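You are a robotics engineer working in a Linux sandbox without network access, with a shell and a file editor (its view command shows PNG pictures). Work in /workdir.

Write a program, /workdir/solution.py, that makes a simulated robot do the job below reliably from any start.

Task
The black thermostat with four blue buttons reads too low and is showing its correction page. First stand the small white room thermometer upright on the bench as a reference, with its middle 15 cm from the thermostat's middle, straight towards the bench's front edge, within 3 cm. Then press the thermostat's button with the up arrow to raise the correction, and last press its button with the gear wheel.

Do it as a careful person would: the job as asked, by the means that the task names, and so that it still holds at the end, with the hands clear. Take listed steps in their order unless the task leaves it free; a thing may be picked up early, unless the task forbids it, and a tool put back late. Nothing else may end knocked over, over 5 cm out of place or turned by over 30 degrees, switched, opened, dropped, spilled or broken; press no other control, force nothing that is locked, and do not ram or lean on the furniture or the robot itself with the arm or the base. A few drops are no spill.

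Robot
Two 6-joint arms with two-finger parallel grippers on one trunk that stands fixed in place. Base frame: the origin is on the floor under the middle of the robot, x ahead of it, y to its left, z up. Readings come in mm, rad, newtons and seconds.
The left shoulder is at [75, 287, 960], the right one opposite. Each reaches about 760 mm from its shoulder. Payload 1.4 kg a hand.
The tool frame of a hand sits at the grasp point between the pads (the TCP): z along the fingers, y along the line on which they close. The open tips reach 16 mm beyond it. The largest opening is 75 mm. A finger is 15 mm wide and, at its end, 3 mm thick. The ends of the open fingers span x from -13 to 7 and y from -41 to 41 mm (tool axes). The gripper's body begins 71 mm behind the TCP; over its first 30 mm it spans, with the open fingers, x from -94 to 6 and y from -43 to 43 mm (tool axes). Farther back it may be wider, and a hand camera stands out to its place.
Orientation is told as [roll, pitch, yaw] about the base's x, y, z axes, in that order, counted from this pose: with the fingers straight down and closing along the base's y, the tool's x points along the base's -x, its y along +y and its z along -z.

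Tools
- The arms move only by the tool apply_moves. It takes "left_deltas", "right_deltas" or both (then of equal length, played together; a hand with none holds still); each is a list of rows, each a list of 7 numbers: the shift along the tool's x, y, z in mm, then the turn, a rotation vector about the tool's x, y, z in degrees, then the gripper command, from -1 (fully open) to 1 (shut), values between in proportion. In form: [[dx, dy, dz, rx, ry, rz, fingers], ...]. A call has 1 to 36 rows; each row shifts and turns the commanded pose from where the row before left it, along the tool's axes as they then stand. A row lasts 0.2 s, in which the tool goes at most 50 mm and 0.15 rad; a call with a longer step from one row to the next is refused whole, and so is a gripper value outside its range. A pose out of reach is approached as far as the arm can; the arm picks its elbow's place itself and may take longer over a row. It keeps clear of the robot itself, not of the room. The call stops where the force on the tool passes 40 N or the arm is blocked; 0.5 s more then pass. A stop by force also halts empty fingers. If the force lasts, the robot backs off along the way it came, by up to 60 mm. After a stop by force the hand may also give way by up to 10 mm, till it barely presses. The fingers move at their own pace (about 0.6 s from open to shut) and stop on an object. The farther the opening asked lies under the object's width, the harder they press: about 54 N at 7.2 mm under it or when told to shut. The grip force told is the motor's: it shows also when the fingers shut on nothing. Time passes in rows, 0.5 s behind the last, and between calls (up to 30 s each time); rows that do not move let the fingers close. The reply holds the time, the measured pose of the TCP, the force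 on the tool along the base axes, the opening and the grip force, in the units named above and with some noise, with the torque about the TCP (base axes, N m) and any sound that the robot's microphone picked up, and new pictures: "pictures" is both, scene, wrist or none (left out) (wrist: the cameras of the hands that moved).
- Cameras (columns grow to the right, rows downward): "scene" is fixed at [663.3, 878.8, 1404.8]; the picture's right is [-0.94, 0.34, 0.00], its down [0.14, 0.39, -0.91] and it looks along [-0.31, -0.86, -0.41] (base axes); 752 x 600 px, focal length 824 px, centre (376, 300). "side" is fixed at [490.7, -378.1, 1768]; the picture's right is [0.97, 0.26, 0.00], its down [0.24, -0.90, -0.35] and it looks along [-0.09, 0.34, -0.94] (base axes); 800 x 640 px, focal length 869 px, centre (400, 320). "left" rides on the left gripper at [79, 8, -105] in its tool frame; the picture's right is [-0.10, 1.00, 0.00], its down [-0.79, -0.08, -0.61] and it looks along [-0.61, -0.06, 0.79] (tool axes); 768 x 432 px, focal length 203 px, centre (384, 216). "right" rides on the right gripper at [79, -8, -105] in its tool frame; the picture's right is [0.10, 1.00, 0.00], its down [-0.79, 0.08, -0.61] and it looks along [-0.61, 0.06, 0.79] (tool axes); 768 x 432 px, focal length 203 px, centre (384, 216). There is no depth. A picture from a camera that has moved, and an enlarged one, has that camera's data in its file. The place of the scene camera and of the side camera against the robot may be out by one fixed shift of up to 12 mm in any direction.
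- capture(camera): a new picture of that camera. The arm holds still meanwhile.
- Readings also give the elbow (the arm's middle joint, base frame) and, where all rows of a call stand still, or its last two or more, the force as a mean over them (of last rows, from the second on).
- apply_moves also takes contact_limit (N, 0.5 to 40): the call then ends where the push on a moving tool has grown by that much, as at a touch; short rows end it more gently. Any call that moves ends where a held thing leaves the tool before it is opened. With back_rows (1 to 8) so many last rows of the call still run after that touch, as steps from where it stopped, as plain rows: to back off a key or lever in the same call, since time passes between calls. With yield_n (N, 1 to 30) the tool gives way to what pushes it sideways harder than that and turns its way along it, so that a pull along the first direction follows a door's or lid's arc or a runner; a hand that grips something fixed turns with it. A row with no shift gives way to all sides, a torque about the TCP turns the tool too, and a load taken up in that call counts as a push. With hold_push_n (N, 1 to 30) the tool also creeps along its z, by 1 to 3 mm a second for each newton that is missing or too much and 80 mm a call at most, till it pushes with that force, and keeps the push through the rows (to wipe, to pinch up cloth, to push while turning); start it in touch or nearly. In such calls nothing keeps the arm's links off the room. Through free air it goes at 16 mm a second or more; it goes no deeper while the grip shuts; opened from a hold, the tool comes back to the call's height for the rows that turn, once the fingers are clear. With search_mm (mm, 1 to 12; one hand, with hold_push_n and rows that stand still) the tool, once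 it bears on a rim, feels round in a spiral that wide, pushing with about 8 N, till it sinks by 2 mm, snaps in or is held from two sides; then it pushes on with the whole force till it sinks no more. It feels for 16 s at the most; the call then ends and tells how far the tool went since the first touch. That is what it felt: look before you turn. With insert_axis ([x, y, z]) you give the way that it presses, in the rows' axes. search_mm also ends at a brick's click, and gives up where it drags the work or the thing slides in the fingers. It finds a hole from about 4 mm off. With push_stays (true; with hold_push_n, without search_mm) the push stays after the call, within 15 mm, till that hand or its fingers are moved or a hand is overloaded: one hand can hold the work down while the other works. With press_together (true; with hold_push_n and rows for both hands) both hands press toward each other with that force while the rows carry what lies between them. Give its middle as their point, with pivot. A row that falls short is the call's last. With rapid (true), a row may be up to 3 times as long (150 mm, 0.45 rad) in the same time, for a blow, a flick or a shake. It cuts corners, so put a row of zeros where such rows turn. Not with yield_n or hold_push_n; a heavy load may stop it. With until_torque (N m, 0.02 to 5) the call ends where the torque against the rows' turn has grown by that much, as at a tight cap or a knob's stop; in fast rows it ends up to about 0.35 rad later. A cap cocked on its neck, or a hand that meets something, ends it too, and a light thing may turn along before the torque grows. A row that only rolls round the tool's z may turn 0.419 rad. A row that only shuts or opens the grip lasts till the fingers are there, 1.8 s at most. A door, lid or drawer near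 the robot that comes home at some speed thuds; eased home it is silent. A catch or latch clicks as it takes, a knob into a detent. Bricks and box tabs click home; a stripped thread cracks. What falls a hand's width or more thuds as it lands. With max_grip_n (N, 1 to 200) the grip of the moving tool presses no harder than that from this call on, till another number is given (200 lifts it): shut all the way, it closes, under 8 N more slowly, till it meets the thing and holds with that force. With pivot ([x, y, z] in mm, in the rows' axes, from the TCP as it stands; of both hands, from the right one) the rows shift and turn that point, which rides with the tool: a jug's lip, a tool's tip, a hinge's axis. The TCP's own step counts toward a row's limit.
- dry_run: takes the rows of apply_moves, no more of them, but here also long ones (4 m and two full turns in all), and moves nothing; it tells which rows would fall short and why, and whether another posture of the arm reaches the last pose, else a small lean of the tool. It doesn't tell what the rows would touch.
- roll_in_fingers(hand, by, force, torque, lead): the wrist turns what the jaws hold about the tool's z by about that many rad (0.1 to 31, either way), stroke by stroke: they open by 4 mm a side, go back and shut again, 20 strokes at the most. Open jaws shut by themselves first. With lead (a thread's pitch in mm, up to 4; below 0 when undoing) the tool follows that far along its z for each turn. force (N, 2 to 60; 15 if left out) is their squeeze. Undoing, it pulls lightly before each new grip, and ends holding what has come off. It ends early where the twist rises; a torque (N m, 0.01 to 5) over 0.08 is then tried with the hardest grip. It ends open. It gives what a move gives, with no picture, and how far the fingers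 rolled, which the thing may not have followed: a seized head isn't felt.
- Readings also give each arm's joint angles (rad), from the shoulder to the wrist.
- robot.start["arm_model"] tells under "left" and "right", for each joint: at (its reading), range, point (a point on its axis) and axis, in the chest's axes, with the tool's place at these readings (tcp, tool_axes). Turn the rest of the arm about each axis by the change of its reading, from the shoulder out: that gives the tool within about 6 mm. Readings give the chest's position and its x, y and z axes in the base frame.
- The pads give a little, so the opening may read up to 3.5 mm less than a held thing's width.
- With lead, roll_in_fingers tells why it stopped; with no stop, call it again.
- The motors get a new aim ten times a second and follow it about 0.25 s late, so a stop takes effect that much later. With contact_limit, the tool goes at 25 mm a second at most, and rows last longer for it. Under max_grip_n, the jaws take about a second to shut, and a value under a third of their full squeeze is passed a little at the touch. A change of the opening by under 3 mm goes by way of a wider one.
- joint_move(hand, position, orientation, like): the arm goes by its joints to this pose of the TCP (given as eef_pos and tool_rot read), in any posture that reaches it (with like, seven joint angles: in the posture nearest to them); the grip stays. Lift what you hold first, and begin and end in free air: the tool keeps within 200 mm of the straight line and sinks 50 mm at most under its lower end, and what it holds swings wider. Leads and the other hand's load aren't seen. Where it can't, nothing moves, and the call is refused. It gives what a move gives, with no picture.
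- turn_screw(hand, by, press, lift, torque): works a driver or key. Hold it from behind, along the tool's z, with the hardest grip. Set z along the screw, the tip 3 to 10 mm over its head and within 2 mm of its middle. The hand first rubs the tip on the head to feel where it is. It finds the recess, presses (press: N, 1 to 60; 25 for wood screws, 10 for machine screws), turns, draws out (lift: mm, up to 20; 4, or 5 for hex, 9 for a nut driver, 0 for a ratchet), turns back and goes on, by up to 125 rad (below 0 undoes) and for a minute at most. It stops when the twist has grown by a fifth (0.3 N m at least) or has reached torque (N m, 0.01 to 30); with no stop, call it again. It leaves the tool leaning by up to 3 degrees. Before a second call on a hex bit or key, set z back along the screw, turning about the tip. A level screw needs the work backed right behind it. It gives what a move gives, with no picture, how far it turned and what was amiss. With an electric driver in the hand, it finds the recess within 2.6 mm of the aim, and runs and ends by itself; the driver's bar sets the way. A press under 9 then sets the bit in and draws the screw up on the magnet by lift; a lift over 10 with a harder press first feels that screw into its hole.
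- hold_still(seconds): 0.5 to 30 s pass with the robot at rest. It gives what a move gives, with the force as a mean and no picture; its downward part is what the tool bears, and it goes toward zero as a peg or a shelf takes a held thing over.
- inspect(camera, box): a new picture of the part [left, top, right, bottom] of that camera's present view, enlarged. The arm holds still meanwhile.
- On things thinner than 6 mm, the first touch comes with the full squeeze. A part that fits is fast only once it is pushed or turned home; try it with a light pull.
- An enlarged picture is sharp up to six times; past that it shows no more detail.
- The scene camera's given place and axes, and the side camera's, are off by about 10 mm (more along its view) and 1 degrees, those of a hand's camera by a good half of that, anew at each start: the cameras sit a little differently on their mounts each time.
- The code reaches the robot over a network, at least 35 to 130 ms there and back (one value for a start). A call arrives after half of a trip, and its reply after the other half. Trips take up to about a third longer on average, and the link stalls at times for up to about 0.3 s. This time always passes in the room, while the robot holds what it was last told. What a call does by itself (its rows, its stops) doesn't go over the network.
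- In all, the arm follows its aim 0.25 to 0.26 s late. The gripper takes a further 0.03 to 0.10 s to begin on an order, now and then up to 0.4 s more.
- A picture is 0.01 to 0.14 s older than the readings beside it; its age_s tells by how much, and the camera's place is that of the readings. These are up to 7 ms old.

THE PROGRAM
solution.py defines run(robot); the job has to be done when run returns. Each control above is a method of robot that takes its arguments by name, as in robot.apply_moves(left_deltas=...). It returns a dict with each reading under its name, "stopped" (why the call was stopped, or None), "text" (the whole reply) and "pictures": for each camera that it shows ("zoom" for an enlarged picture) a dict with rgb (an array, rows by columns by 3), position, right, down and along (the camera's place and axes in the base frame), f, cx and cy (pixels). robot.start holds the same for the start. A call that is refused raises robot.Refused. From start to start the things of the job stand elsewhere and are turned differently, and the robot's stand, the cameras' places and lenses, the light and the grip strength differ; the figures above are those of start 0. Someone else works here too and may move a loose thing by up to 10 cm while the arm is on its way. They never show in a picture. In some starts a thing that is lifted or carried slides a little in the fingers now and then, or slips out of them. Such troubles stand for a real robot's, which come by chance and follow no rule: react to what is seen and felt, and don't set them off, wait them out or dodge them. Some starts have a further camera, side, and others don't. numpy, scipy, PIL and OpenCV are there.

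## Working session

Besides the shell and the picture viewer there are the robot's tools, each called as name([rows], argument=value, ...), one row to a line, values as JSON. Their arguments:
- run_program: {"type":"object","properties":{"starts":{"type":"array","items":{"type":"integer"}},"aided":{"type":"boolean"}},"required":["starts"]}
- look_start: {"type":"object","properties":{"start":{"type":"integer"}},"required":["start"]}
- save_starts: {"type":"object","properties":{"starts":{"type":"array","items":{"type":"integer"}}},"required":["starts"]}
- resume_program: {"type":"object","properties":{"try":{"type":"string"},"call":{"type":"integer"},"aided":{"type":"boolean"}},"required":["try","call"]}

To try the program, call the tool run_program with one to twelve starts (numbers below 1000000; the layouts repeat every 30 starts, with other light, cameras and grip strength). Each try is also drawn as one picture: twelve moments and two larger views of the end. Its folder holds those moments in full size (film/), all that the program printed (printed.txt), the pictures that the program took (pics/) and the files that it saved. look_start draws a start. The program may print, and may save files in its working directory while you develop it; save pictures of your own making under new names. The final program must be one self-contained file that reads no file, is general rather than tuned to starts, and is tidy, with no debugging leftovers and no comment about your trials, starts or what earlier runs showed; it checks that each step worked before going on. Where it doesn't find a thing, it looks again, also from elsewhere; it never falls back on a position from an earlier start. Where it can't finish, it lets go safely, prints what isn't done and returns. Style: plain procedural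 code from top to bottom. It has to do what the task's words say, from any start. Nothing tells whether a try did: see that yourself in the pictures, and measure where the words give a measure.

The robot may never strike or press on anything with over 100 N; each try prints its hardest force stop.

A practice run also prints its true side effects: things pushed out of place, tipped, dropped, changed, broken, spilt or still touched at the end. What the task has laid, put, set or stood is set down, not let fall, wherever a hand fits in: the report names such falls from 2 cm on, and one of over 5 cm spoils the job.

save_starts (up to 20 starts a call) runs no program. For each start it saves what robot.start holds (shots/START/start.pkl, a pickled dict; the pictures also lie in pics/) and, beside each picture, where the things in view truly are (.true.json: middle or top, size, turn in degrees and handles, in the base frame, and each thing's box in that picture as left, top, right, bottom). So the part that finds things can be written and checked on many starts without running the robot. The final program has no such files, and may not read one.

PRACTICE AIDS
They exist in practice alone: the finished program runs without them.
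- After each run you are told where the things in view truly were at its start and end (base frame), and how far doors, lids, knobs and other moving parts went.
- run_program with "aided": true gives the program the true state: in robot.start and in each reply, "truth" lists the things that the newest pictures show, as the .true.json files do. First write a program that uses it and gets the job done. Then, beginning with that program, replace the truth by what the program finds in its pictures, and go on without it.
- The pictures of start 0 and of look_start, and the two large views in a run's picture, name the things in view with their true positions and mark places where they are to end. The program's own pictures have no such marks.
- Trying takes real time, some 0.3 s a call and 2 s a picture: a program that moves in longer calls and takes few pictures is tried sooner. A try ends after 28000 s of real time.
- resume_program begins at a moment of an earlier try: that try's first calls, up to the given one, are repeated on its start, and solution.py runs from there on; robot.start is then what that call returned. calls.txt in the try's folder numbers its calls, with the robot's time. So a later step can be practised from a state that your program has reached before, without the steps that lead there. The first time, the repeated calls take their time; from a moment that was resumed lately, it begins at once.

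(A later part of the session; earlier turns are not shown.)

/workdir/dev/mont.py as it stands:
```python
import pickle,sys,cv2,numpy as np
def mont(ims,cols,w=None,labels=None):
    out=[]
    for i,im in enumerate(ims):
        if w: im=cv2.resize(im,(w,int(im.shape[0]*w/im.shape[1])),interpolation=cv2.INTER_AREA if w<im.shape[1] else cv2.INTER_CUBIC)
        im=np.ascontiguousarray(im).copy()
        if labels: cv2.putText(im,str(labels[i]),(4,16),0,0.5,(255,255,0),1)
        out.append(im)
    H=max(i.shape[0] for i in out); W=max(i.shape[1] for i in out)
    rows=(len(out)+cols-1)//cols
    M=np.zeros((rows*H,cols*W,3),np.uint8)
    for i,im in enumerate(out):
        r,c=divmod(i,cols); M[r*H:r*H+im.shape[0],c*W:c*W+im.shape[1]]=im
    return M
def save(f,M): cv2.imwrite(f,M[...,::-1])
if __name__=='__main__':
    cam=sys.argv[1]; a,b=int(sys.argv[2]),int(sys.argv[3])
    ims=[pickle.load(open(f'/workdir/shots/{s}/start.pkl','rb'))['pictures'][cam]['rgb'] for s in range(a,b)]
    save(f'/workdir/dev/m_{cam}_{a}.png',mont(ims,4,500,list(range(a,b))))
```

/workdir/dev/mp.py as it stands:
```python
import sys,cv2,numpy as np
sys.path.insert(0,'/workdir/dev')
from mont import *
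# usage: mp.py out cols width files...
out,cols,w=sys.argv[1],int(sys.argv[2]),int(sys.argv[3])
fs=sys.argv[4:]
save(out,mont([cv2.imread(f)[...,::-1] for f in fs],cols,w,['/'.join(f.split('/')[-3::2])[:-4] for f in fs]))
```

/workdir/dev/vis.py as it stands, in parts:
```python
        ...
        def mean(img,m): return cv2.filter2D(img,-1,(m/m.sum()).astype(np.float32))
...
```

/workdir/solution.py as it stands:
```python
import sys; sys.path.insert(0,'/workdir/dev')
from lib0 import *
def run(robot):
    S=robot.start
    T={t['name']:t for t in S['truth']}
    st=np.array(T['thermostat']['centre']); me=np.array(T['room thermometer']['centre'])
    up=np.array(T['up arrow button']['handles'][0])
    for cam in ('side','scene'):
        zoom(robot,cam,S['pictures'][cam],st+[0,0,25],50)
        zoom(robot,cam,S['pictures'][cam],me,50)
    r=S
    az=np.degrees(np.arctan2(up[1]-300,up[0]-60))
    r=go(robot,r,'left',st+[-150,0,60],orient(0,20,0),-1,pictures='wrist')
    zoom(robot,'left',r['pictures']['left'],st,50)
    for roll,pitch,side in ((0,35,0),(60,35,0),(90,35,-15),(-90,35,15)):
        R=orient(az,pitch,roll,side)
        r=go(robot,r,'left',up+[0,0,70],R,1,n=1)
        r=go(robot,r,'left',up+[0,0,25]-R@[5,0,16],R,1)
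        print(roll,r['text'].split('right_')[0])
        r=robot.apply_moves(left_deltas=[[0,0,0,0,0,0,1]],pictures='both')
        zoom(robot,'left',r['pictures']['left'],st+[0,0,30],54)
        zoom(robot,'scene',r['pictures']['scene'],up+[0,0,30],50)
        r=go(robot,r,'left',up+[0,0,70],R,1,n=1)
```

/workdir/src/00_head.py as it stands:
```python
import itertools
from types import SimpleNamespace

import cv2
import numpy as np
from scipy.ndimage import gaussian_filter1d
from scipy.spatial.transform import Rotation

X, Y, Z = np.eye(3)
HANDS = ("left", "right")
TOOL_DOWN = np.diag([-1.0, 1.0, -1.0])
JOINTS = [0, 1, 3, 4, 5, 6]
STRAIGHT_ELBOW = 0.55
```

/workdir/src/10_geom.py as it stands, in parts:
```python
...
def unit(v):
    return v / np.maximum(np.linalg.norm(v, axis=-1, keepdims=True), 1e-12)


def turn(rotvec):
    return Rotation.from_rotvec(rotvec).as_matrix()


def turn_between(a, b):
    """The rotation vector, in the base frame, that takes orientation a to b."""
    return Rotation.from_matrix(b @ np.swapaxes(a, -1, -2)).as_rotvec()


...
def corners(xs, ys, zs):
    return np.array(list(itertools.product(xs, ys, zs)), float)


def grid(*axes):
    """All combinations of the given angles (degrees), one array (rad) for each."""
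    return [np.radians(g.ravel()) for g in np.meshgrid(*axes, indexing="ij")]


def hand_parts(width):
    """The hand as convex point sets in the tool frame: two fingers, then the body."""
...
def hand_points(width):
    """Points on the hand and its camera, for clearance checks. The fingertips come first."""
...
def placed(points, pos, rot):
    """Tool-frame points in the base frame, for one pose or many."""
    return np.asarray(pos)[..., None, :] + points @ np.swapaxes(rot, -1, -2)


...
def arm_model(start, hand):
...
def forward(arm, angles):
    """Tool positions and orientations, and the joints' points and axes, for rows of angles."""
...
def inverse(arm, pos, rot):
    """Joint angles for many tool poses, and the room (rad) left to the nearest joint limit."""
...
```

```bash
cd /workdir; cat >> src/00_head.py <<'E'
OPEN, SHUT = -1.0, 1.0

# Fingertips (tool frame): the rounded corner on the camera's side.
TIP = np.array([3.0, 0.0, 15.5])
TIP_INSET = 1.1

# Thermostat frame: origin between the buttons' tops, x up the display, y to its left, z up.
FACE = -0.9
BUTTONS = {"up": np.array([7.6, 25.75, 0.0]), "down": np.array([-7.6, 25.75, 0.0]),
           "gear": np.array([7.6, -25.75, 0.0]), "power": np.array([-7.6, -25.75, 0.0])}
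THERMOSTAT_MIDDLE = np.array([0.0, 1.0, -28.0])
THERMOSTAT_BOX = np.array([-36.0, -90.0, -60.0]), np.array([64.0, 49.0, 2.0])
PANEL_HEIGHT = 57.0
E
cat > src/20_motion.py <<'E'
# ---------------------------------------------------------------- moving

def tool_pose(bot, hand):
    rot = Rotation.from_euler("xyz", bot.readings[hand + "_tool_rot"]).as_matrix() @ TOOL_DOWN
    return np.array(bot.readings[hand + "_eef_pos"], float), rot


def force(bot, hand):
    return np.array(bot.readings[hand + "_contact_force"], float)


def play(bot, hand, rows, **options):
    """Plays rows of shift and turn with the hand's present grip; gives the last reply."""
    for first in range(0, len(rows), 36):
        part = [[*map(float, row), bot.grip[hand]] for row in rows[first:first + 36]]
        reply = bot.robot.apply_moves(**{hand + "_deltas": part}, **options)
        bot.readings.update(reply)
        if reply["stopped"]:
            break
    return reply


def rows_through(bot, hand, poses, step):
    """Rows that lead from the present pose through the given ones, `step` mm a row at most."""
    pos, rot = tool_pose(bot, hand)
    rows = []
    for next_pos, next_rot in poses:
        rotvec = rot.T @ turn_between(rot, next_rot)
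        count = int(max(np.linalg.norm(next_pos - pos) / step, np.linalg.norm(rotvec) * 250 / step)) + 1
        for i in range(count):
            shift = (rot @ turn(rotvec * i / count)).T @ (next_pos - pos) / count
            rows.append(np.r_[shift, np.degrees(rotvec / count)])
        pos, rot = next_pos, next_rot
    return rows


def nudge(bot, hand, shift, step=10.0, **options):
    pos, rot = tool_pose(bot, hand)
    return play(bot, hand, rows_through(bot, hand, [(pos + shift, rot)], step) + [np.zeros(6)], **options)


def move(bot, hand, pos, rot, via=(), step=25.0, within=5.0):
    """Goes along straight lines to a pose and trims what the soft joints leave over."""
    poses = [*via, (pos, rot)]
    for _ in range(3):
        reply = play(bot, hand, rows_through(bot, hand, poses, step) + [np.zeros(6)])
        now, now_rot = tool_pose(bot, hand)
        if reply["stopped"]:
            return False
        if np.linalg.norm(now - pos) < within and np.linalg.norm(turn_between(now_rot, rot)) < 0.04:
            return True
        poses = poses[-1:]
    return np.linalg.norm(now - pos) < within + 8


def swing(bot, hand, pos, rot, floor):
    """Goes to a pose by turning the joints evenly, with the whole hand kept above `floor`."""
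    arm, points = bot.arms[hand], hand_points(75.0)
    now, now_rot = tool_pose(bot, hand)
    lifts = [max(0.0, floor - placed(points, p, r)[:, 2].min()) for p, r in ((now, now_rot), (pos, rot))]
    begin = np.array(bot.readings[hand + "_joint angles"])[JOINTS]
    end, room = inverse(arm, pos, rot)
    if room[0] < 0:
        return False
    share = np.linspace(0, 1, int(np.abs(end - begin).max() / 0.1) + 2)[:, None]
    path, rots, _, _ = forward(arm, begin + share * (end - begin))
    path += (1 - share) * (now - path[0])
    if max(lifts) < 1 or len(path) > 3:
        path[:, 2] += np.maximum(0, floor - placed(points, path, rots)[..., 2].min(1))
    return move(bot, hand, pos, rot, via=list(zip(path, rots)))


def set_grip(bot, hand, grip, **options):
    bot.grip[hand] = grip
    play(bot, hand, [np.zeros(6)] * 3, **options)
    return bot.readings[hand + "_width"]


def leaning(bearing, lean, roll):
    """Orientations whose fingers lean from straight down towards a bearing, rolled about z."""
    parts = [np.multiply.outer(a, axis) for a, axis in ((bearing, Z), (lean, -Y), (roll, Z))]
    return turn(parts[0]) @ turn(parts[1]) @ TOOL_DOWN @ turn(parts[2])


def bearing_of(bot, hand, point):
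    offset = point - bot.arms[hand].points[0]
    return np.arctan2(offset[1], offset[0])


def park(bot, hand):
    """Draws a hand back beside its own shoulder, out of the way of the other and of the cameras."""
    shoulder = bot.arms[hand].points[0]
    bearing = np.sign(shoulder[1]) * 0.6
    pos = shoulder + turn(Z * bearing) @ [270, 0, 90]
    if np.linalg.norm(tool_pose(bot, hand)[0] - pos) < 60:
        return True
    return swing(bot, hand, pos, leaning(bearing, 0.2, 0.0), min(bot.bench + 100, pos[2] - 40))
E
cat > src/30_camera.py <<'E'
# ---------------------------------------------------------------- cameras

def camera_axes(view):
    return np.array([view["right"], view["down"], view["along"]])


def project(view, points):
    local = (points - view["position"]) @ camera_axes(view).T
    return local[..., :2] / np.maximum(local[..., 2:], 1e-3) * view["f"] + [view["cx"] - 0.5, view["cy"] - 0.5]


def rays(view, pixels):
    slope = (np.asarray(pixels, float) - [view["cx"] - 0.5, view["cy"] - 0.5]) / view["f"]
    return unit(np.concatenate([slope, np.ones_like(slope[..., :1])], -1) @ np.linalg.inv(camera_axes(view)).T)


def on_level(view, pixels, height):
    way = rays(view, pixels)
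    return view["position"] + way * (height - view["position"][2]) / np.minimum(way[..., 2:], -1e-3)


def pixels_per_mm(view, point):
    return view["f"] / max((point - view["position"]) @ view["along"], 1.0)


def sample(image, pixels):
    table = pixels.astype(np.float32).reshape(len(pixels), -1, 2)
    values = cv2.remap(image, table, None, cv2.INTER_LINEAR, borderMode=cv2.BORDER_REPLICATE)
    return values.reshape(pixels.shape[:-1] + image.shape[2:])


def in_picture(view, pixels, margin=0):
    size = np.array(view["rgb"].shape[1::-1])
    return ((pixels >= margin) & (pixels <= size - 1 - margin)).all(-1)


def camera_mount(bot, hand):
    view = bot.views[hand]
    pos, rot = tool_pose(bot, hand)
    return SimpleNamespace(pos=rot.T @ (view["position"] - pos), axes=camera_axes(view) @ rot, known=False)


def located(bot, camera, view):
    """A view with the hand camera's place taken from its mount, and the hand's outline masked."""
    view = dict(view, hidden=np.zeros(view["rgb"].shape[:2], np.uint8))
    if camera in HANDS:
        pos, rot = tool_pose(bot, camera)
        view["position"] = pos + rot @ bot.mounts[camera].pos
        view["right"], view["down"], view["along"] = bot.mounts[camera].axes @ rot.T
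        for part in hand_parts(bot.readings[camera + "_width"]):
            outline = cv2.convexHull(project(view, placed(part, pos, rot)).astype(np.int32))
            cv2.fillConvexPoly(view["hidden"], outline, 1)
            cv2.polylines(view["hidden"], [outline], True, 1, int(view["f"] / 50) + 1)
    return view


def is_seen(view, pixels):
    return in_picture(view, pixels, 3) & (sample(view["hidden"], pixels) == 0)


def look(bot, camera):
    reply = bot.robot.capture(camera=camera)
    bot.readings.update(reply)
    return located(bot, camera, reply["pictures"][camera])


def zoom(bot, camera, point, radius):
    """An enlarged view of what lies within `radius` of a point, or None if it is out of view."""
    view = located(bot, camera, bot.views[camera])
    centre = project(view, point)
    if not in_picture(view, centre):
        return None
    size = np.array(view["rgb"].shape[1::-1])
    half = size / 2 * np.clip(2 * radius * pixels_per_mm(view, point) / size[1], 1 / 6, 1)
    centre = np.clip(centre, half, size - half)
    reply = bot.robot.inspect(camera=camera, box=[int(round(v)) for v in (*(centre - half), *(centre + half))])
    bot.readings.update(reply)
    return located(bot, camera, reply["pictures"]["zoom"])


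def finger_apex(view, tip, inside):
    """The pixel where a dark finger ends against the bench, near its expected place, or None."""
    grey = cv2.GaussianBlur(view["rgb"].mean(2).astype(np.float32), (0, 0), 1.0)
    scale = pixels_per_mm(view, tip)
    expected, seed = project(view, np.array([tip, inside]))
    rows, columns = np.indices(grey.shape)
    near = np.hypot(columns - expected[0], rows - expected[1]) < 32 * scale
    body = near & (np.hypot(columns - seed[0], rows - seed[1]) < 10 * scale)
    if not body.any():
        return None
    dark = np.percentile(grey[body], 15)
    light = np.median(grey[near & (rows < expected[1])])
    if light < 1.4 * dark:
        return None
    mask = cv2.morphologyEx((near & (grey < (dark + light) / 2)).astype(np.uint8), cv2.MORPH_OPEN, np.ones((3, 3)))
    labels = cv2.connectedComponents(mask)[1]
    finger = labels == np.bincount(labels[body & (mask > 0)], minlength=2)[1:].argmax() + 1
    if not finger.any():
        return None
    top = rows[finger].min()
    widths = [finger[min(top + int(depth * scale), len(finger) - 1)].sum() / scale for depth in (3, 8)]
    if not (3.5 < widths[0] < 9 and widths[0] + 1.5 < widths[1] < 16):
        return None
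    return np.array([columns[finger & (rows < top + 0.35 * scale)].mean(), top - 0.5])


def camera_offset(bot, hand):
    """How far the hand camera sits from its given place, judged by the open fingertips, or None."""
    pos, rot = tool_pose(bot, hand)
    view = zoom(bot, hand, pos + rot @ (TIP - 8 * Z), 36)
    pos, rot = tool_pose(bot, hand)
    across, offsets = [], []
    for side in (-1, 1):
        tip = TIP + Y * side * (bot.readings[hand + "_width"] / 2 + TIP_INSET)
        apex = finger_apex(view, pos + rot @ tip, pos + rot @ (tip + [-14, side * 2, -26]))
        if apex is None:
            return None
        way = rays(view, apex) @ rot
        across.append(np.eye(3) - np.outer(way, way))
        offsets.append(across[-1] @ (tip - bot.mounts[hand].pos))
    across, offsets = np.vstack(across), np.concatenate(offsets)
    offset = np.linalg.lstsq(across, offsets, rcond=None)[0]
    fits = np.abs(across @ offset - offsets).max() < 1.2 and np.linalg.norm(offset) < 20
    return offset if fits else None


def calibrate(bot, hand):
    """Finds the camera's true place on the hand from two looks at the fingertips that agree."""
    if bot.mounts[hand].known:
        return True
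    set_grip(bot, hand, OPEN)
    pos, rot = tool_pose(bot, hand)
    found = []
    for shift in ((0, 0, 0), (-25, 0, 10), (-25, 40, 10), (-25, -40, 10), (-60, 0, 10), (-60, 70, 10), (-60, -70, 10)):
        if any(shift):
            move(bot, hand, pos + shift, rot, within=15)
        offset = camera_offset(bot, hand)
        print("offset", hand, None if offset is None else offset.round(2))  # DEBUG
        if offset is None:
            continue
        for other in found:
            if np.linalg.norm(offset - other) < 1.0:
                bot.mounts[hand].pos = bot.mounts[hand].pos + (offset + other) / 2
                bot.mounts[hand].known = True
                return True
        found.append(offset)
    return False
E
cat > src/40_panel.py <<'E'
# ---------------------------------------------------------------- fitting outlines

def rounded_rectangle(centre, half, radius, step, axes=(X, Y)):
    """Points on the outline, with their tangents and outward normals."""
    points, normals = [], []
    for side in range(4):
        out = np.array([np.cos(side * np.pi / 2), np.sin(side * np.pi / 2)])
        along = np.array([-out[1], out[0]])
        reach, length = half[side % 2], half[1 - side % 2] - radius
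        for s in spaced(2 * length, step):
            points.append(out * reach + along * (2 * s - 1) * length)
            normals.append(out)
        for s in spaced(radius * np.pi / 2, step):
            normals.append(out * np.cos(s * np.pi / 2) + along * np.sin(s * np.pi / 2))
            points.append(out * (reach - radius) + along * length + radius * normals[-1])
    normals, axes = np.array(normals), np.array(axes)
    return centre + np.array(points) @ axes, normals[:, ::-1] * [-1, 1] @ axes, normals @ axes


def spaced(length, step):
    count = int(round(length / step))
    return (np.arange(count) + 0.5) / max(count, 1)


def edge_frames(view, pose, points, tangents, normals):
    """Where model edges lie in a view: pixels, directions along them and outward across them."""
    pixels = project(view, placed(points, pose.pos, pose.rot))
    along = unit(project(view, placed(points + 0.2 * tangents, pose.pos, pose.rot)) - pixels)
    across = along[:, ::-1] * [1, -1]
    outward = project(view, placed(points + 0.2 * normals, pose.pos, pose.rot)) - pixels
    return pixels, along, across * np.where((outward * across).sum(1) < 0, -1, 1)[:, None]


def profiles(image, pixels, along, across, offsets, spread):
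    lines = pixels[:, None] + offsets[:, None] * across[:, None]
    return np.mean([sample(image, lines + k * spread * along[:, None]) for k in (-1, 0, 1)], 0)


def strongest(response, offsets, reach):
    """The place and height of each row's best peak, with near peaks preferred."""
    weighted = response * np.exp(-0.5 * (offsets / reach) ** 2)
    weighted[:, np.abs(offsets) > reach + 1] = -np.inf
    rows, best = np.arange(len(response)), np.clip(weighted.argmax(1), 1, len(offsets) - 2)
    before, peak, after = (response[rows, best + k] for k in (-1, 0, 1))
    fine = np.clip(0.5 * (before - after) / np.minimum(before - 2 * peak + after, -1e-6), -1, 1)
    return offsets[best] + fine * (offsets[1] - offsets[0]), peak


def solve_pose(view, pose, prior, slack, points, targets, across, noise):
    """Moves a pose so that its edge points meet their targets; outliers count little."""
    pos, rot = pose.pos, pose.rot
    for _ in range(4):
        arms = points @ rot.T
        pixels = project(view, arms + pos)
        errors = ((targets - pixels) * across).sum(1)
        moves = [np.cross(axis, arms) for axis in (X, Y, Z)] + [X, Y, Z]
        jacobian = np.stack([((project(view, arms + pos + 1e-3 * m) - pixels) * across).sum(1) / 1e-3
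                             for m in moves], 1)
        weights = 1 / (noise * (1 + (errors / noise) ** 2)) ** 2
        pull = np.r_[turn_between(rot, prior.rot), prior.pos - pos] / np.square(slack)
        normal = jacobian.T @ (weights[:, None] * jacobian) + np.diag(1 / np.square(slack))
        step = np.linalg.solve(normal, jacobian.T @ (weights * errors) + pull)
        pos, rot = pos + step[3:], turn(step[:3]) @ rot
    return SimpleNamespace(pos=pos, rot=rot)


# ---------------------------------------------------------------- the thermostat

def panel_edges():
    """The display's and the buttons' outlines, then the thin white line round them."""
    parts = [rounded_rectangle([-0.05, 0, FACE], (7.27, 15.33), 2.0, 1.5)]
    parts += [rounded_rectangle(button + FACE * Z, (4.05, 4.05), 4.05, 1.5) for button in BUTTONS.values()]
    parts += [rounded_rectangle([0.12, -0.14, FACE], (14.55, 32.5), 2.5, 2.0)]
    points, tangents, normals = (np.concatenate(column) for column in zip(*parts))
    return points, tangents, normals, np.repeat(np.arange(6), [len(part[0]) for part in parts])


def fit_panel(view, guess):
    """The thermostat's pose from a guess within a few mm, with the share of edges that fit."""
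    points, tangents, normals, part = panel_edges()
    blue = cv2.GaussianBlur(view["rgb"][..., 2].astype(np.float32), (0, 0), 0.7)
    pose, scale = guess, pixels_per_mm(view, guess.pos)
    for reach in scale * np.array([3, 3, 2, 1.5, 1, 0.6, 0.4]):
        pixels, along, across = edge_frames(view, pose, points, tangents, normals)
        offsets = np.arange(-np.ceil(reach) - 4, np.ceil(reach) + 4.1, 0.5)
        lines = profiles(blue, pixels, along, across, offsets, 1.5)
        response = np.where(part[:, None] == 5, -25 * gaussian_filter1d(lines, 2.5, order=2),
                            -5 * gaussian_filter1d(lines, 2.0, order=1))
        found, strength = strongest(response, offsets, reach)
        towards = unit(view["position"] - pose.pos) @ pose.rot
        seen = is_seen(view, pixels) & ((part % 5 == 0) | (normals @ towards > -0.3))
        use = seen & (strength > 8)
        targets = pixels + found[:, None] * across
        pose = solve_pose(view, pose, guess, [0.1, 0.1, 0.2, 20, 20, 20],
                          points[use], targets[use], across[use], max(0.7, reach / 2))
    errors = ((targets - project(view, placed(points, pose.pos, pose.rot))) * across).sum(1)
    good = use & (np.abs(errors) < max(1.0, 0.12 * scale))
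    pose.quality = good.sum() / max(seen.sum(), 90)
    return pose


def blue_patches(view):
    """The pixels of each lit blue patch, the largest first."""
    red, green, blue = np.moveaxis(view["rgb"].astype(np.float32), 2, 0)
    mask = ((blue - red > 70) & (blue > 160) & (green > 0.52 * blue)).astype(np.uint8)
    _, labels, stats, _ = cv2.connectedComponentsWithStats(mask)
    order = [k for k in np.argsort(-stats[:, 4]) if k and stats[k, 4] >= 6]
    return [np.argwhere(labels == k)[:, ::-1] for k in order[:5]]


def display_guess(view, pixels):
    """A level pose that shows the display as this patch; the patch's size gives the distance."""
    square = pixels[:, None] + corners((-0.5, 0.5), (-0.5, 0.5), (0,))[:, :2]
    ground = on_level(view, square.reshape(-1, 2), view["position"][2] - 200)
    centre, sides, angle = cv2.minAreaRect(ground[:, :2].astype(np.float32))
    centre = np.array([*centre, ground[0, 2]])
    scale = np.sqrt(30.6 * 14.5 / (sides[0] * sides[1]))
    yaw = np.radians(angle + (90 if sides[0] > sides[1] else 0))
    return SimpleNamespace(pos=view["position"] + scale * (centre - view["position"]) - FACE * Z, rot=turn(Z * yaw))


def face_patch(view, pose, centre, half, per_mm):
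    """A part of the thermostat's face, seen square on and upright."""
    down, right = np.meshgrid(*(np.arange(-h * per_mm, h * per_mm + 1) / per_mm for h in half), indexing="ij")
    points = centre - down[..., None] * X - right[..., None] * Y
    pixels = project(view, pose.pos + points @ pose.rot.T)
    return sample(view["rgb"].astype(np.float32), pixels), is_seen(view, pixels)


def icon_match(view, pose):
    """How well the signs on the buttons agree with two arrows, a gear wheel and a power sign."""
    down, right = np.mgrid[-15:16, -15:16] / 5
    radius = np.hypot(down, right)
    arrow = (np.abs(right) < (down + 2.4) / 2) & (down < 1.0 + 0.4 * np.abs(right))
    signs = {"up": arrow, "down": arrow[::-1], "gear": (radius > 1.1) & (radius < 2.4),
             "power": (np.abs(radius - 2.2) < 0.25) | ((np.abs(right) < 0.2) & (down < 0))}
    total = 0.0
    for name, sign in signs.items():
        patch, seen = face_patch(view, pose, BUTTONS[name], (3, 3), 5)
        use = seen & (radius < 2.7)
        if use.sum() > 400 and patch[..., 0][use].std() > 1:
            total += np.corrcoef(cv2.GaussianBlur(sign.astype(float), (0, 0), 1.5)[use], patch[..., 0][use])[0, 1]
    return total


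def panel_in(view, expected=None):
    """The thermostat's pose in an enlarged view, or None."""
    guesses = []
    for pixels in blue_patches(view)[:1]:
        guesses.append(display_guess(view, pixels))
        if expected is not None:
            centre = on_level(view, cv2.minAreaRect(pixels.astype(np.float32))[0], expected.pos[2] + FACE)
            distance = np.linalg.norm(expected.pos - view["position"])
            guesses.append(SimpleNamespace(pos=view["position"] + distance * unit(centre - FACE * Z - view["position"]),
                                           rot=expected.rot))
    if expected is not None:
        guesses.insert(0, expected)
    best = None
    for guess in guesses:
        pose = fit_panel(view, guess)
        if 0.3 < pose.quality < 0.8:
            pose = fit_panel(view, pose)
        if pose.rot[2, 2] > 0.9 and (best is None or pose.quality > best.quality):
            best = pose
        if best is not None and best.quality > 0.8:
            break
    if best is None or best.quality < 0.55:
        return None
    both = [best, SimpleNamespace(pos=best.pos, rot=best.rot @ turn(Z * np.pi))]
    matches = [icon_match(view, pose) for pose in both]
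    print("  panel", round(best.quality, 2), np.round(matches, 2))  # DEBUG
    if max(matches) < 0.7 or abs(matches[0] - matches[1]) < 0.4:
        return None
    return best if matches[0] > matches[1] else fit_panel(view, both[1])


def find_panel(bot, camera):
    """Looks for the thermostat all over one camera's view; gives its pose or None."""
    view = look(bot, camera)
    for pixels in blue_patches(view):
        guess = display_guess(view, pixels)
        if not (0 < guess.pos[0] < 1200 and abs(guess.pos[1]) < 900 and 400 < guess.pos[2] < 1150):
            continue
        pose = panel_in(zoom(bot, camera, guess.pos, 55))
        if pose is not None:
            return pose
    return None
E
cat > dev/exp_press.py <<'E'
def setup(robot):
    start = robot.start
    bot = SimpleNamespace(robot=robot, readings=dict(start), views=dict(start["pictures"]),
                          arms={h: arm_model(start, h) for h in HANDS}, grip={h: OPEN for h in HANDS}, bench=800.)
    bot.mounts = {h: camera_mount(bot, h) for h in HANDS}
    return bot
def press_plan(bot,panel,name):
    p=panel.pos+panel.rot@BUTTONS[name]; best=None
    for h in HANDS:
        az,pi,ro=grid(np.arange(-40,41,10),np.arange(15,66,5),np.arange(-110,111,10))
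        R=leaning(az+bearing_of(bot,h,p),pi,ro)
        d=-R[:,2,:]; el=np.degrees(np.arcsin((121*d[:,2]-74*d[:,0])/142)); ok=(d[:,0]>0.3)&(el>15)
        R,d,el=R[ok],d[ok],el[ok]; tcp=p-R@TIP
        room=np.minimum(inverse(bot.arms[h],tcp,R)[1],inverse(bot.arms[h],tcp+Z*30,R)[1])
        sc=np.where(room>0.2,el-10*abs(d[:,1]),-99); k=sc.argmax()
        if best is None or sc[k]>best[0]: best=(sc[k],h,R[k],d[k])
    print(best); return best[1:3]
def run(robot):
    np.set_printoptions(suppress=True,precision=2)
    bot=setup(robot)
    for cam in ('scene','side'):
        panel=find_panel(bot,cam); print(cam,panel.pos)
    hand,R=press_plan(bot,panel,'up')
    park(bot,'right' if hand=='left' else 'left')
    print(swing(bot,hand,np.array([420.,150,950]),leaning(0.,0.35,0.),900))
    print(calibrate(bot,hand))
    set_grip(bot,hand,SHUT)
    cv2.imwrite('mask.png',look(bot,hand)['hidden']*255)
    for name in ('up','gear'):
        _,R=press_plan(bot,panel,name)
        print(swing(bot,hand,panel.pos+panel.rot@BUTTONS[name]+Z*45-R@TIP,R,880))
        hit=0
        for i in range(22):
            v=zoom(bot,hand,panel.pos,45); new=panel_in(v,panel)
            if new is not None: panel=new
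            pos,rot=tool_pose(bot,hand)
            e=(pos+rot@TIP-panel.pos)@panel.rot-BUTTONS[name]
            print(i,bot.readings['t'],'e',e,'pos',pos,'F',force(bot,hand),'panel',panel.pos)
            cv2.imwrite(f'd_{name}{i:02d}.png',face_patch(v,panel,FACE*Z,(8,16),8)[0][...,::-1])
            if e[2]<1: hit+=1
            if hit>5: break
            dz=-max(e[2]/2,1.5) if np.hypot(*e[:2])<max(1,e[2]/3) else 0
            r=nudge(bot,hand,panel.rot@[-e[0]*(hit==0),-e[1]*(hit==0),dz if not hit else -1.5])
            print([l for l in r['text'].split('\n') if not l.startswith((hand+'_','t:',hand+' joints'))])
        r=nudge(bot,hand,Z*35); print(r['text'])
        for i in range(4):
            v=zoom(bot,hand,panel.pos,45); new=panel_in(v,panel)
            if new is not None: panel=new
            cv2.imwrite(f'd_{name}x{i:02d}.png',face_patch(v,panel,FACE*Z,(8,16),8)[0][...,::-1]); print(bot.readings['t'])
E
cat > dev/build.sh <<'E'
#!/bin/bash
# build.sh [extra file]
cd /workdir; : > solution.py
for f in src/*.py $1; do cat $f >> solution.py; echo -e "\n" >> solution.py; done
python3 -c "import ast;ast.parse(open('solution.py').read())"
E
chmod +x dev/build.sh; dev/build.sh dev/exp_press.py
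```

```text
(no output)
```

run_program(starts=[28], aided=true)

```text
start 28: the program ran to its end; ended at 51 s after 79 calls; force stops 0; side effects: none; picture: runs/005_start28/film.png
truly, at the start (base frame, mm): room thermometer middle [469.0, -128.0, 829.0], turned 1.0 degrees; work bench top [650.0, 150.0, 800.0], turned -90.0 degrees; up arrow button middle [594.0, 113.0, 855.0], slid to -0.0 (shut 0.0, open 1.0); settings button middle [594.0, 61.0, 855.0], slid to -0.0 (shut 0.0, open 1.0); down arrow button middle [579.0, 113.0, 855.0], slid to -0.0 (shut 0.0, open 1.0); power button middle [579.0, 61.0, 855.0], slid to -0.0 (shut 0.0, open 1.0); thermostat middle [586.0, 88.0, 828.0], turned -90.0 degrees; heater lead middle [503.0, -53.0, 816.0]; heater lock ring middle [580.0, 36.0, 832.0], turned to 0.0 degrees (shut 0.0, open 360.0); heater plug middle [580.0, 25.0, 832.0], turned 93.0 degrees; unit button middle [469.0, -134.0, 858.0], slid to -0.0 (shut 0.0, open 2.0); sensor housing middle [628.0, 89.0, 829.0], slid to 0.0 (shut 0.0, open 0.0); sensor cap middle [641.0, 89.0, 829.0], turned -90.0 degrees; pencil middle [630.0, -462.0, 804.0], turned -4.0 degrees; fan lock ring middle [565.0, -125.0, 808.0], turned to 360.0 degrees (shut 0.0, open 360.0); fan plug middle [566.0, -135.0, 807.0], turned 6.0 degrees
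truly, at the end (base frame, mm): room thermometer middle [469.0, -128.0, 829.0], turned 1.0 degrees; work bench top [650.0, 150.0, 800.0], turned -90.0 degrees; up arrow button middle [599.0, 111.0, 855.0], slid to -0.0 (shut 0.0, open 1.0); settings button middle [598.0, 60.0, 855.0], slid to -0.0 (shut 0.0, open 1.0); power button middle [583.0, 60.0, 855.0], slid to -0.0 (shut 0.0, open 1.0); down arrow button middle [584.0, 111.0, 855.0], slid to -0.0 (shut 0.0, open 1.0); output socket middle [583.0, 38.0, 832.0], slid to -0.0 (shut 0.0, open 0.0); thermostat middle [590.0, 87.0, 828.0], turned -91.0 degrees; heater lock ring middle [583.0, 35.0, 832.0], turned to 0.0 degrees (shut 0.0, open 360.0); sensor housing middle [632.0, 86.0, 829.0], slid to 0.0 (shut 0.0, open 0.0); heater plug middle [582.0, 24.0, 832.0], turned 89.0 degrees; sensor cap middle [645.0, 86.0, 829.0], turned -91.0 degrees; supply lead middle [691.0, 73.0, 807.0]; heater lead middle [504.0, -53.0, 816.0]; fan lock ring middle [565.0, -125.0, 808.0], turned to 360.0 degrees (shut 0.0, open 360.0); unit button middle [469.0, -134.0, 858.0], slid to -0.0 (shut 0.0, open 2.0)
truly, parts that move: up arrow button slides from 0 (shut) to 1 (open) mm: -0 at the start, -0 to -0 on the way, -0 at the end; settings button slides from 0 (shut) to 1 (open) mm: -0 at the start, -0 to -0 on the way, -0 at the end; down arrow button slides from 0 (shut) to 1 (open) mm: -0 at the start, -0 to -0 on the way, -0 at the end; power button slides from 0 (shut) to 1 (open) mm: -0 at the start, -0 to -0 on the way, -0 at the end; heater lock ring turns from 0 (shut) to 360 (open) degrees: 0 at the start, 0 to 0 on the way, 0 at the end; unit button slides from 0 (shut) to 2 (open) mm: -0 at the start, -0 to -0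 on the way, -0 at the end; sensor housing slides from 0 (shut) to 0 (open) mm: 0 at the start, 0 to 0 on the way, 0 at the end; fan lock ring turns from 0 (shut) to 360 (open) degrees: 360 at the start, 360 to 360 on the way, 360 at the end
t_contact_force: [-0.1, -0.4, -0.5]', 'right_ft_torque: [0.02, 0.0, -0.02]', 'right_width: 75.1', 'right_grasp_force: 0.0', 'right_joint angles: [-0.524, 0.094, 0.0, 1.587, 1.457, 1.581, -0.518]', 'right_elbow: [99.0, -322.0, 1222.9]', 'chest position: [0.1, -0.1, 960.1]', 'chest axes: [[1.0, 0.0, 0.0001], [0.0, 1.0, 0.0], [-0.0001, 0.0, 1.0]]']
  panel 0.94 [ 2.13 -1.16]
9 46.7 e [-0.85 -0.03 -1.69] pos [602.5  62.5 874.6] F [ 6.5 -2.2  3.2] panel [602.62  84.85 862.69]
['right_eef_pos: [271.3, -449.5, 1015.6]', 'right_tool_rot: [-0.013, 0.002, -0.005]', 'right_contact_force: [-0.3, 0.2, 0.2]', 'right_ft_torque: [0.0, 0.0, -0.01]', 'right_width: 75.1', 'right_grasp_force: 0.1', 'right_joint angles: [-0.524, 0.094, 0.0, 1.587, 1.457, 1.581, -0.518]', 'right_elbow: [99.0, -322.0, 1222.9]', 'chest position: [0.1, -0.1, 960.1]', 'chest axes: [[1.0, 0.0, 0.0001], [0.0, 1.0, 0.0], [-0.0001, 0.0, 1.0]]']
  panel 0.93 [ 2.13 -1.16]
10 47.8 e [-0.88 -0.04 -1.66] pos [602.5  62.5 874.5] F [ 3.4 -0.3  2.1] panel [602.64  84.86 862.57]
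['right_eef_pos: [271.3, -449.5, 1015.6]', 'right_tool_rot: [-0.013, 0.002, -0.005]', 'right_contact_force: [-0.9, 0.2, 0.5]', 'right_ft_torque: [0.01, 0.01, 0.03]', 'right_width: 75.1', 'right_grasp_force: 0.0', 'right_joint angles: [-0.524, 0.094, 0.0, 1.587, 1.457, 1.581, -0.518]', 'right_elbow: [99.0, -322.0, 1222.9]', 'chest position: [-0.0, -0.1, 960.1]', 'chest axes: [[1.0, 0.0, 0.0001], [0.0, 1.0, 0.0], [-0.0001, 0.0, 1.0]]']
  panel 0.94 [ 2.14 -1.17]
11 48.9 e [-0.86 -0.05 -1.72] pos [602.7  62.4 874.3] F [ 4.3 -1.   3.6] panel [602.85  84.74 862.46]
t: 50.6
left_eef_pos: [601.8, 62.9, 902.8]
left_tool_rot: [-0.419, -0.328, 0.703]
left_contact_force: [-6.8, 2.7, -1.5]
left_ft_torque: [-0.01, -0.07, -0.07]
left_width: 0.0
left_grasp_force: 42.3
left_joint angles: [0.368, 0.981, 0.0, 0.759, 0.88, 1.635, 0.986]
left_elbow: [283.1, 214.0, 1107.1]
right_eef_pos: [271.3, -449.5, 1015.6]
right_tool_rot: [-0.013, 0.002, -0.005]
right_contact_force: [0.1, -0.1, 0.4]
right_ft_torque: [-0.01, -0.03, -0.04]
right_width: 75.1
right_grasp_force: 0.1
right_joint angles: [-0.524, 0.094, 0.0, 1.587, 1.457, 1.581, -0.518]
right_elbow: [99.0, -322.0, 1222.9]
left joints allow a turn about the tool's z of: [0.524, -1.047]
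chest position: [0.1, -0.1, 960.1]
chest axes: [[1.0, 0.0, 0.0], [0.0, 1.0, 0.0], [0.0, 0.0, 1.0]]
  panel 0.94 [ 2.73 -1.72]
50.6
  panel 0.94 [ 2.76 -1.75]
50.6
  panel 0.94 [ 2.77 -1.75]
50.6
  panel 0.94 [ 2.77 -1.75]
50.6
```

```bash
cd /workdir/runs/005_start28; grep -v "^\['right\|^right\|^left\|^chest\|  panel" printed.txt | cut -c1-150; grep -io "[^']*\(sound\|heard\|click\|beep\)[^']*" printed.txt; f=($(ls pics/*zoom.png)); echo ${#f[@]}; python3 /workdir/dev/mp.py /workdir/dev/v.png 2 768 ${f[2]} ${f[10]} ${f[15]} ${f[31]}
```

```text
scene [574.49  83.11 856.88]
side [593.15  83.24 849.62]
(np.float64(30.95238777237365), 'left', array([[-0.67, -0.55,  0.49],
       [-0.66,  0.74, -0.08],
       [-0.32, -0.38, -0.87]]), array([0.32, 0.38, 0.87]))
True
offset left None
offset left None
offset left None
offset left None
offset left None
offset left None
offset left None
False
(np.float64(30.95238777237365), 'left', array([[-0.67, -0.55,  0.49],
       [-0.66,  0.74, -0.08],
       [-0.32, -0.38, -0.87]]), array([0.32, 0.38, 0.87]))
True
0 20.2 e [-7.86 -6.18 37.25] pos [593.2 111.9 912.8] F [-0.9  0.6  0.9] panel [599.2   90.55 860.46]
[ WARN:0@19.276] global loadsave.cpp:1063 imwrite_ Unsupported depth image for selected encoder is fallbacked to CV_8U.
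1 21.7 e [ 2.15 -0.01 19.47] pos [603.  118.4 894.9] F [-3.7 -0.2  0.6] panel [598.51  90.48 860.02]
2 22.8 e [1.1  0.35 7.78] pos [601.7 118.9 883.5] F [ 0.8 -0.6  0.7] panel [598.09  90.22 860.25]
3 23.8 e [0.69 0.51 3.64] pos [601.1 118.9 879.1] F [-1.6  0.4  0. ] panel [597.85  89.89 859.98]
4 24.9 e [0.82 0.49 1.15] pos [601.4 118.7 877. ] F [ 2.3 -1.3  1.2] panel [597.99  89.63 860.36]
5 25.9 e [ 0.27  0.68 -0.39] pos [600.9 118.7 875.3] F [ 3.4 -0.3  1.5] panel [597.97  89.38 860.16]
6 27.0 e [ 0.14  0.64 -1.34] pos [600.6 118.5 874.5] F [ 3.6 -1.4  1.7] panel [597.78  89.16 860.33]
7 28.1 e [ 0.16  0.46 -1.42] pos [600.9 118.4 874.4] F [ 3.7 -1.7  3.1] panel [598.08  89.24 860.31]
8 29.1 e [ 0.15  0.29 -1.48] pos [600.9 117.9 874.2] F [ 3.5 -1.8  3.2] panel [597.98  88.91 860.17]
9 30.2 e [ 0.15 -0.07 -1.5 ] pos [602.6 117.2 874. ] F [ 6.  -1.1  1.8] panel [599.49  88.64 860.04]
10 31.3 e [ 0.08 -0.27 -1.6 ] pos [603.1 116.8 873.9] F [ 5.8 -0.7  1.5] panel [599.96  88.47 860.04]
t: 33.0
33.0
33.0
33.0
33.0
(np.float64(30.95238777237365), 'left', array([[-0.72, -0.5 ,  0.49],
       [-0.62,  0.78, -0.12],
       [-0.32, -0.38, -0.87]]), array([0.32, 0.38, 0.87]))
True
0 36.5 e [-1.8   3.42 43.89] pos [600.4  66.8 919.4] F [-11.1   5.9  -1.7] panel [602.09  87.25 861.86]
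1 38.0 e [ 0.81  0.72 24.47] pos [602.4  64.2 900. ] F [-5.5  1.7  0.8] panel [601.36  86.75 861.87]
2 39.2 e [-0.27  1.    8.8 ] pos [601.7  64.4 884.8] F [2.  0.2 1.5] panel [601.32  86.15 862.31]
3 40.3 e [-0.2   0.94  5.2 ] pos [601.9  64.1 881.4] F [ 3.9 -0.1  1.5] panel [601.42  85.8  862.51]
4 41.4 e [-0.04  0.79  4.5 ] pos [601.9  64.  880.3] F [-2.2  1.5  0.5] panel [601.24  85.83 862.12]
5 42.5 e [ 1.54 -0.97  5.17] pos [603.1  62.2 881.1] F [ 0.9 -0.3  1.7] panel [601.07  85.86 862.34]
6 43.5 e [-0.92 -0.09 -1.61] pos [600.9  63.  874.8] F [ 4.  -1.1  1.9] panel [600.99  85.46 862.72]
7 44.6 e [-0.91 -0.08 -1.66] pos [600.9  62.9 874.7] F [ 3.1 -0.5  1.6] panel [600.99  85.35 862.66]
8 45.7 e [-0.91 -0.1  -1.69] pos [600.9  62.9 874.6] F [ 6.2 -1.7  4. ] panel [601.05  85.34 862.6 ]
9 46.7 e [-0.85 -0.03 -1.69] pos [602.5  62.5 874.6] F [ 6.5 -2.2  3.2] panel [602.62  84.85 862.69]
10 47.8 e [-0.88 -0.04 -1.66] pos [602.5  62.5 874.5] F [ 3.4 -0.3  2.1] panel [602.64  84.86 862.57]
11 48.9 e [-0.86 -0.05 -1.72] pos [602.7  62.4 874.3] F [ 4.3 -1.   3.6] panel [602.85  84.74 862.46]
t: 50.6
50.6
50.6
50.6
50.6
40
```

View /workdir/dev/v.png

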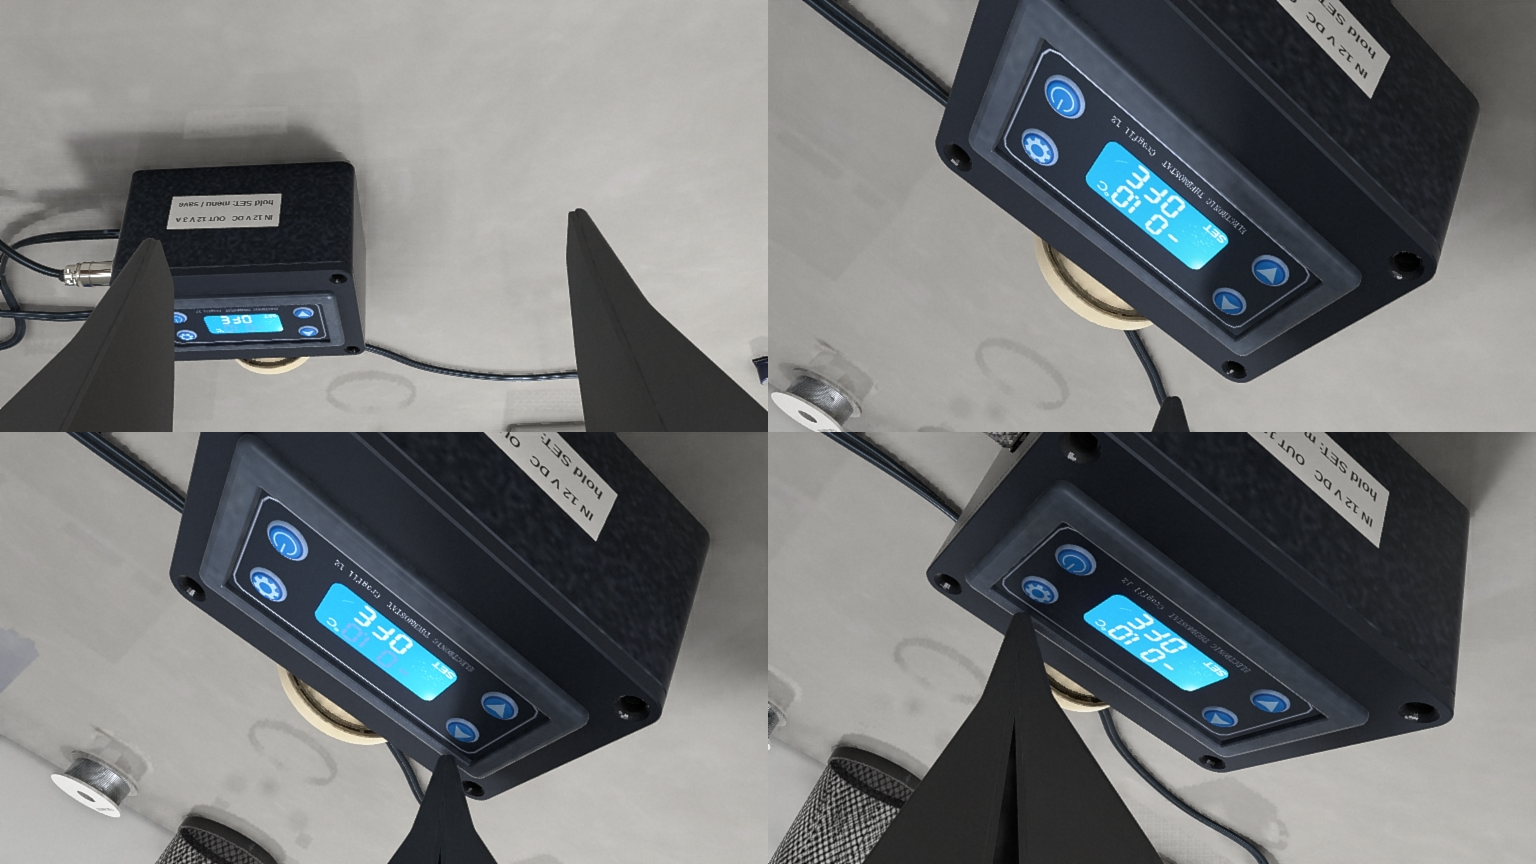

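```bash
cd /workdir/runs/005_start28; f=($(ls pics/*zoom.png)); python3 /workdir/dev/mp.py /workdir/dev/v.png 3 512 ${f[@]:3:6}; cat ${f[5]%png}json
```

```text
{"position": [282.1, 121.5, 1033.7], "right": [0.1037, 0.9944, 0.0202], "down": [0.5211, -0.0717, 0.8505], "along": [0.8472, -0.0777, -0.5256], "f": 813.8, "cx": 388.0, "cy": 268.0, "age_s": 0.101}
```

View /workdir/dev/v.png

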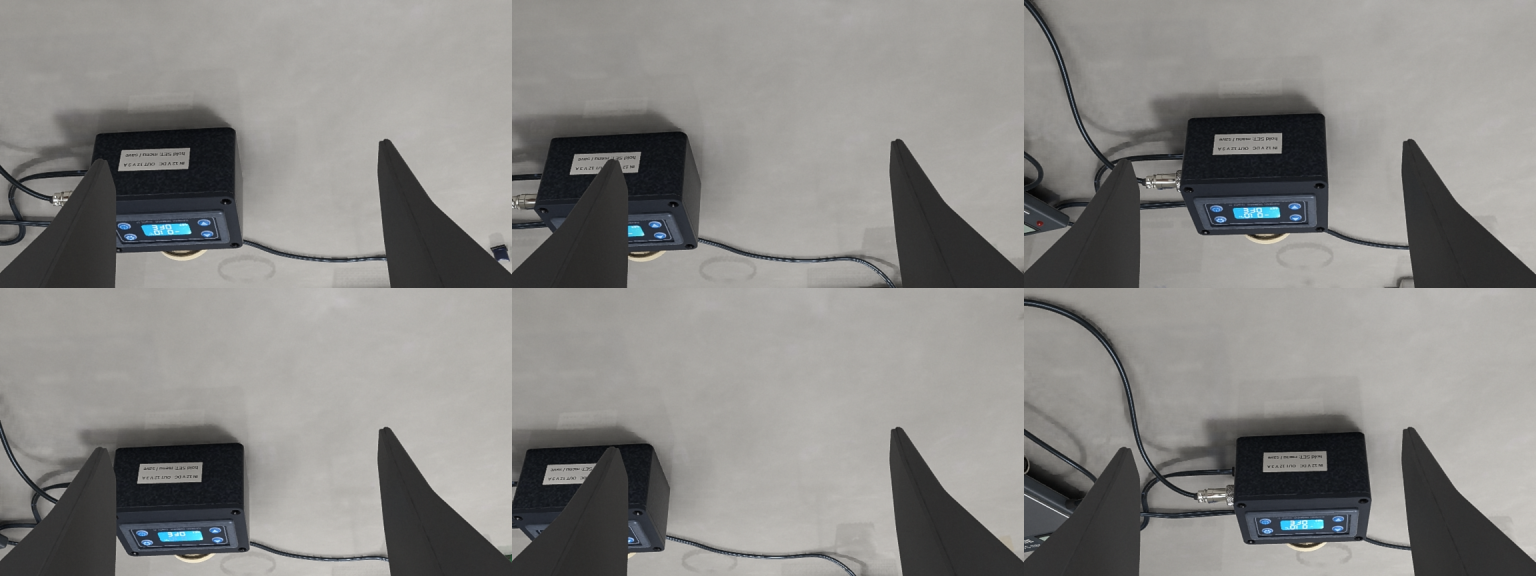

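```bash
cd /workdir; python3 - <<'E'
s=open('src/30_camera.py').read()
i=s.index('def finger_apex')
s=s[:i]+'''def finger_apex(view, grey, tip, inside):
    """The pixel where a dark finger ends against the bench, near its expected place, or None."""
    scale = pixels_per_mm(view, tip)
    expected, seed = project(view, np.array([tip, inside]))
    rows, columns = np.indices(grey.shape)
    near = np.hypot(columns - expected[0], rows - expected[1]) < 32 * scale
    body = near & (np.hypot(columns - seed[0], rows - seed[1]) < 10 * scale)
    if not body.any():
        return None
    dark = np.percentile(grey[body], 15)
    light = np.percentile(grey[near & (rows < expected[1])], 35)
    if light < 1.35 * dark:
        return None
    mask = cv2.morphologyEx((near & (grey < (dark + light) / 2)).astype(np.uint8), cv2.MORPH_OPEN, np.ones((3, 3)))
    labels = cv2.connectedComponents(mask)[1]
    finger = labels == np.bincount(labels[body], minlength=2)[1:].argmax() + 1
    if not finger.any():
        return None
    top = rows[finger].min()
    widths = [finger[min(top + int(depth * scale), len(finger) - 1)].sum() / scale for depth in (3, 8)]
    if not (3.5 < widths[0] < 9 and widths[0] + 1.5 < widths[1] < 16):
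        return None
    return np.array([columns[finger & (rows < top + 0.35 * scale)].mean(), top - 0.5])


def camera_offset(bot, hand, view, grey):
    """How far the hand camera sits from its given place, judged by the open fingertips, or None."""
    pos, rot = tool_pose(bot, hand)
    across, offsets = [], []
    for side in (-1, 1):
        tip = TIP + Y * side * (bot.readings[hand + "_width"] / 2 + TIP_INSET)
        apex = finger_apex(view, grey, pos + rot @ tip, pos + rot @ (tip + [-14, side * 2, -26]))
        if apex is None:
            return None
        way = rays(view, apex) @ rot
        across.append(np.eye(3) - np.outer(way, way))
        offsets.append(across[-1] @ (tip - bot.mounts[hand].pos))
    across, offsets = np.vstack(across), np.concatenate(offsets)
    offset = np.linalg.lstsq(across, offsets, rcond=None)[0]
    print("  offset", hand, offset.round(2), np.abs(across @ offset - offsets).max().round(2))  # DEBUG
    fits = np.abs(across @ offset - offsets).max() < 1.2 and np.linalg.norm(offset) < 20
    return offset if fits else None


def calibrate(bot, hand, spot):
    """Finds the camera's true place on the hand by viewing the fingertips against the bench.

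    The fingers stay put in the picture while the bench goes by, so taking the lightest of
    several pictures wipes out dark things behind them.
    """
    if bot.mounts[hand].known:
        return True
    set_grip(bot, hand, OPEN)
    lightest, last = 0.0, None
    for shift in ((0, 0), (-25, 20), (20, -25), (-45, -30), (-10, 70), (-10, -70), (-70, 10)):
        aim = spot + [*shift, 0]
        rot = leaning(bearing_of(bot, hand, aim), 0.15, 0.0)
        sight = rot @ unit(TIP - bot.mounts[hand].pos)
        swing(bot, hand, aim + sight * 150 / sight[2], rot, bot.bench + 100)
        pos, rot = tool_pose(bot, hand)
        view = zoom(bot, hand, pos + rot @ (TIP - 8 * Z), 36)
        grey = cv2.GaussianBlur(view["rgb"].mean(2).astype(np.float32), (0, 0), 1.0)
        frame = (view["f"], view["cx"], view["cy"])
        if last is None or frame != last[0]:
            lightest = 0.0
        lightest = np.maximum(lightest, grey)
        offset = camera_offset(bot, hand, view, lightest)
        if offset is not None and last is not None and last[1] is not None and np.linalg.norm(offset - last[1]) < 0.8:
            bot.mounts[hand].pos = bot.mounts[hand].pos + offset
            bot.mounts[hand].known = True
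            return True
        last = frame, offset
    return False
'''
open('src/30_camera.py','w').write(s)
s=open('dev/exp_press.py').read()
s=s.replace("""    print(swing(bot,hand,np.array([420.,150,950]),leaning(0.,0.35,0.),900))
    print(calibrate(bot,hand))""","""    assert calibrate(bot,hand,panel.pos-[150,0,57])""")
s=s.replace("l.startswith((hand+'_','t:',hand+' joints'))","l.startswith(('left_','right_','chest','t:',hand+' joints'))").replace("; print(r['text'])","")
s=s.replace("[0][...,::-1])","[0][...,::-1].astype(np.uint8))")
s=s.replace("; print(bot.readings['t'])","; print(bot.readings['t']); bot.robot.hold_still(seconds=0.5)")
s+='''    for k in range(8):
        bot.robot.hold_still(seconds=25.3)
        v=zoom(bot,hand,panel.pos,45)
        cv2.imwrite(f'd_z{k:02d}.png',face_patch(v,panel,FACE*Z,(8,16),8)[0][...,::-1].astype(np.uint8))
'''
open('dev/exp_press.py','w').write(s)
E
dev/build.sh dev/exp_press.py
```

```text
(no output)
```

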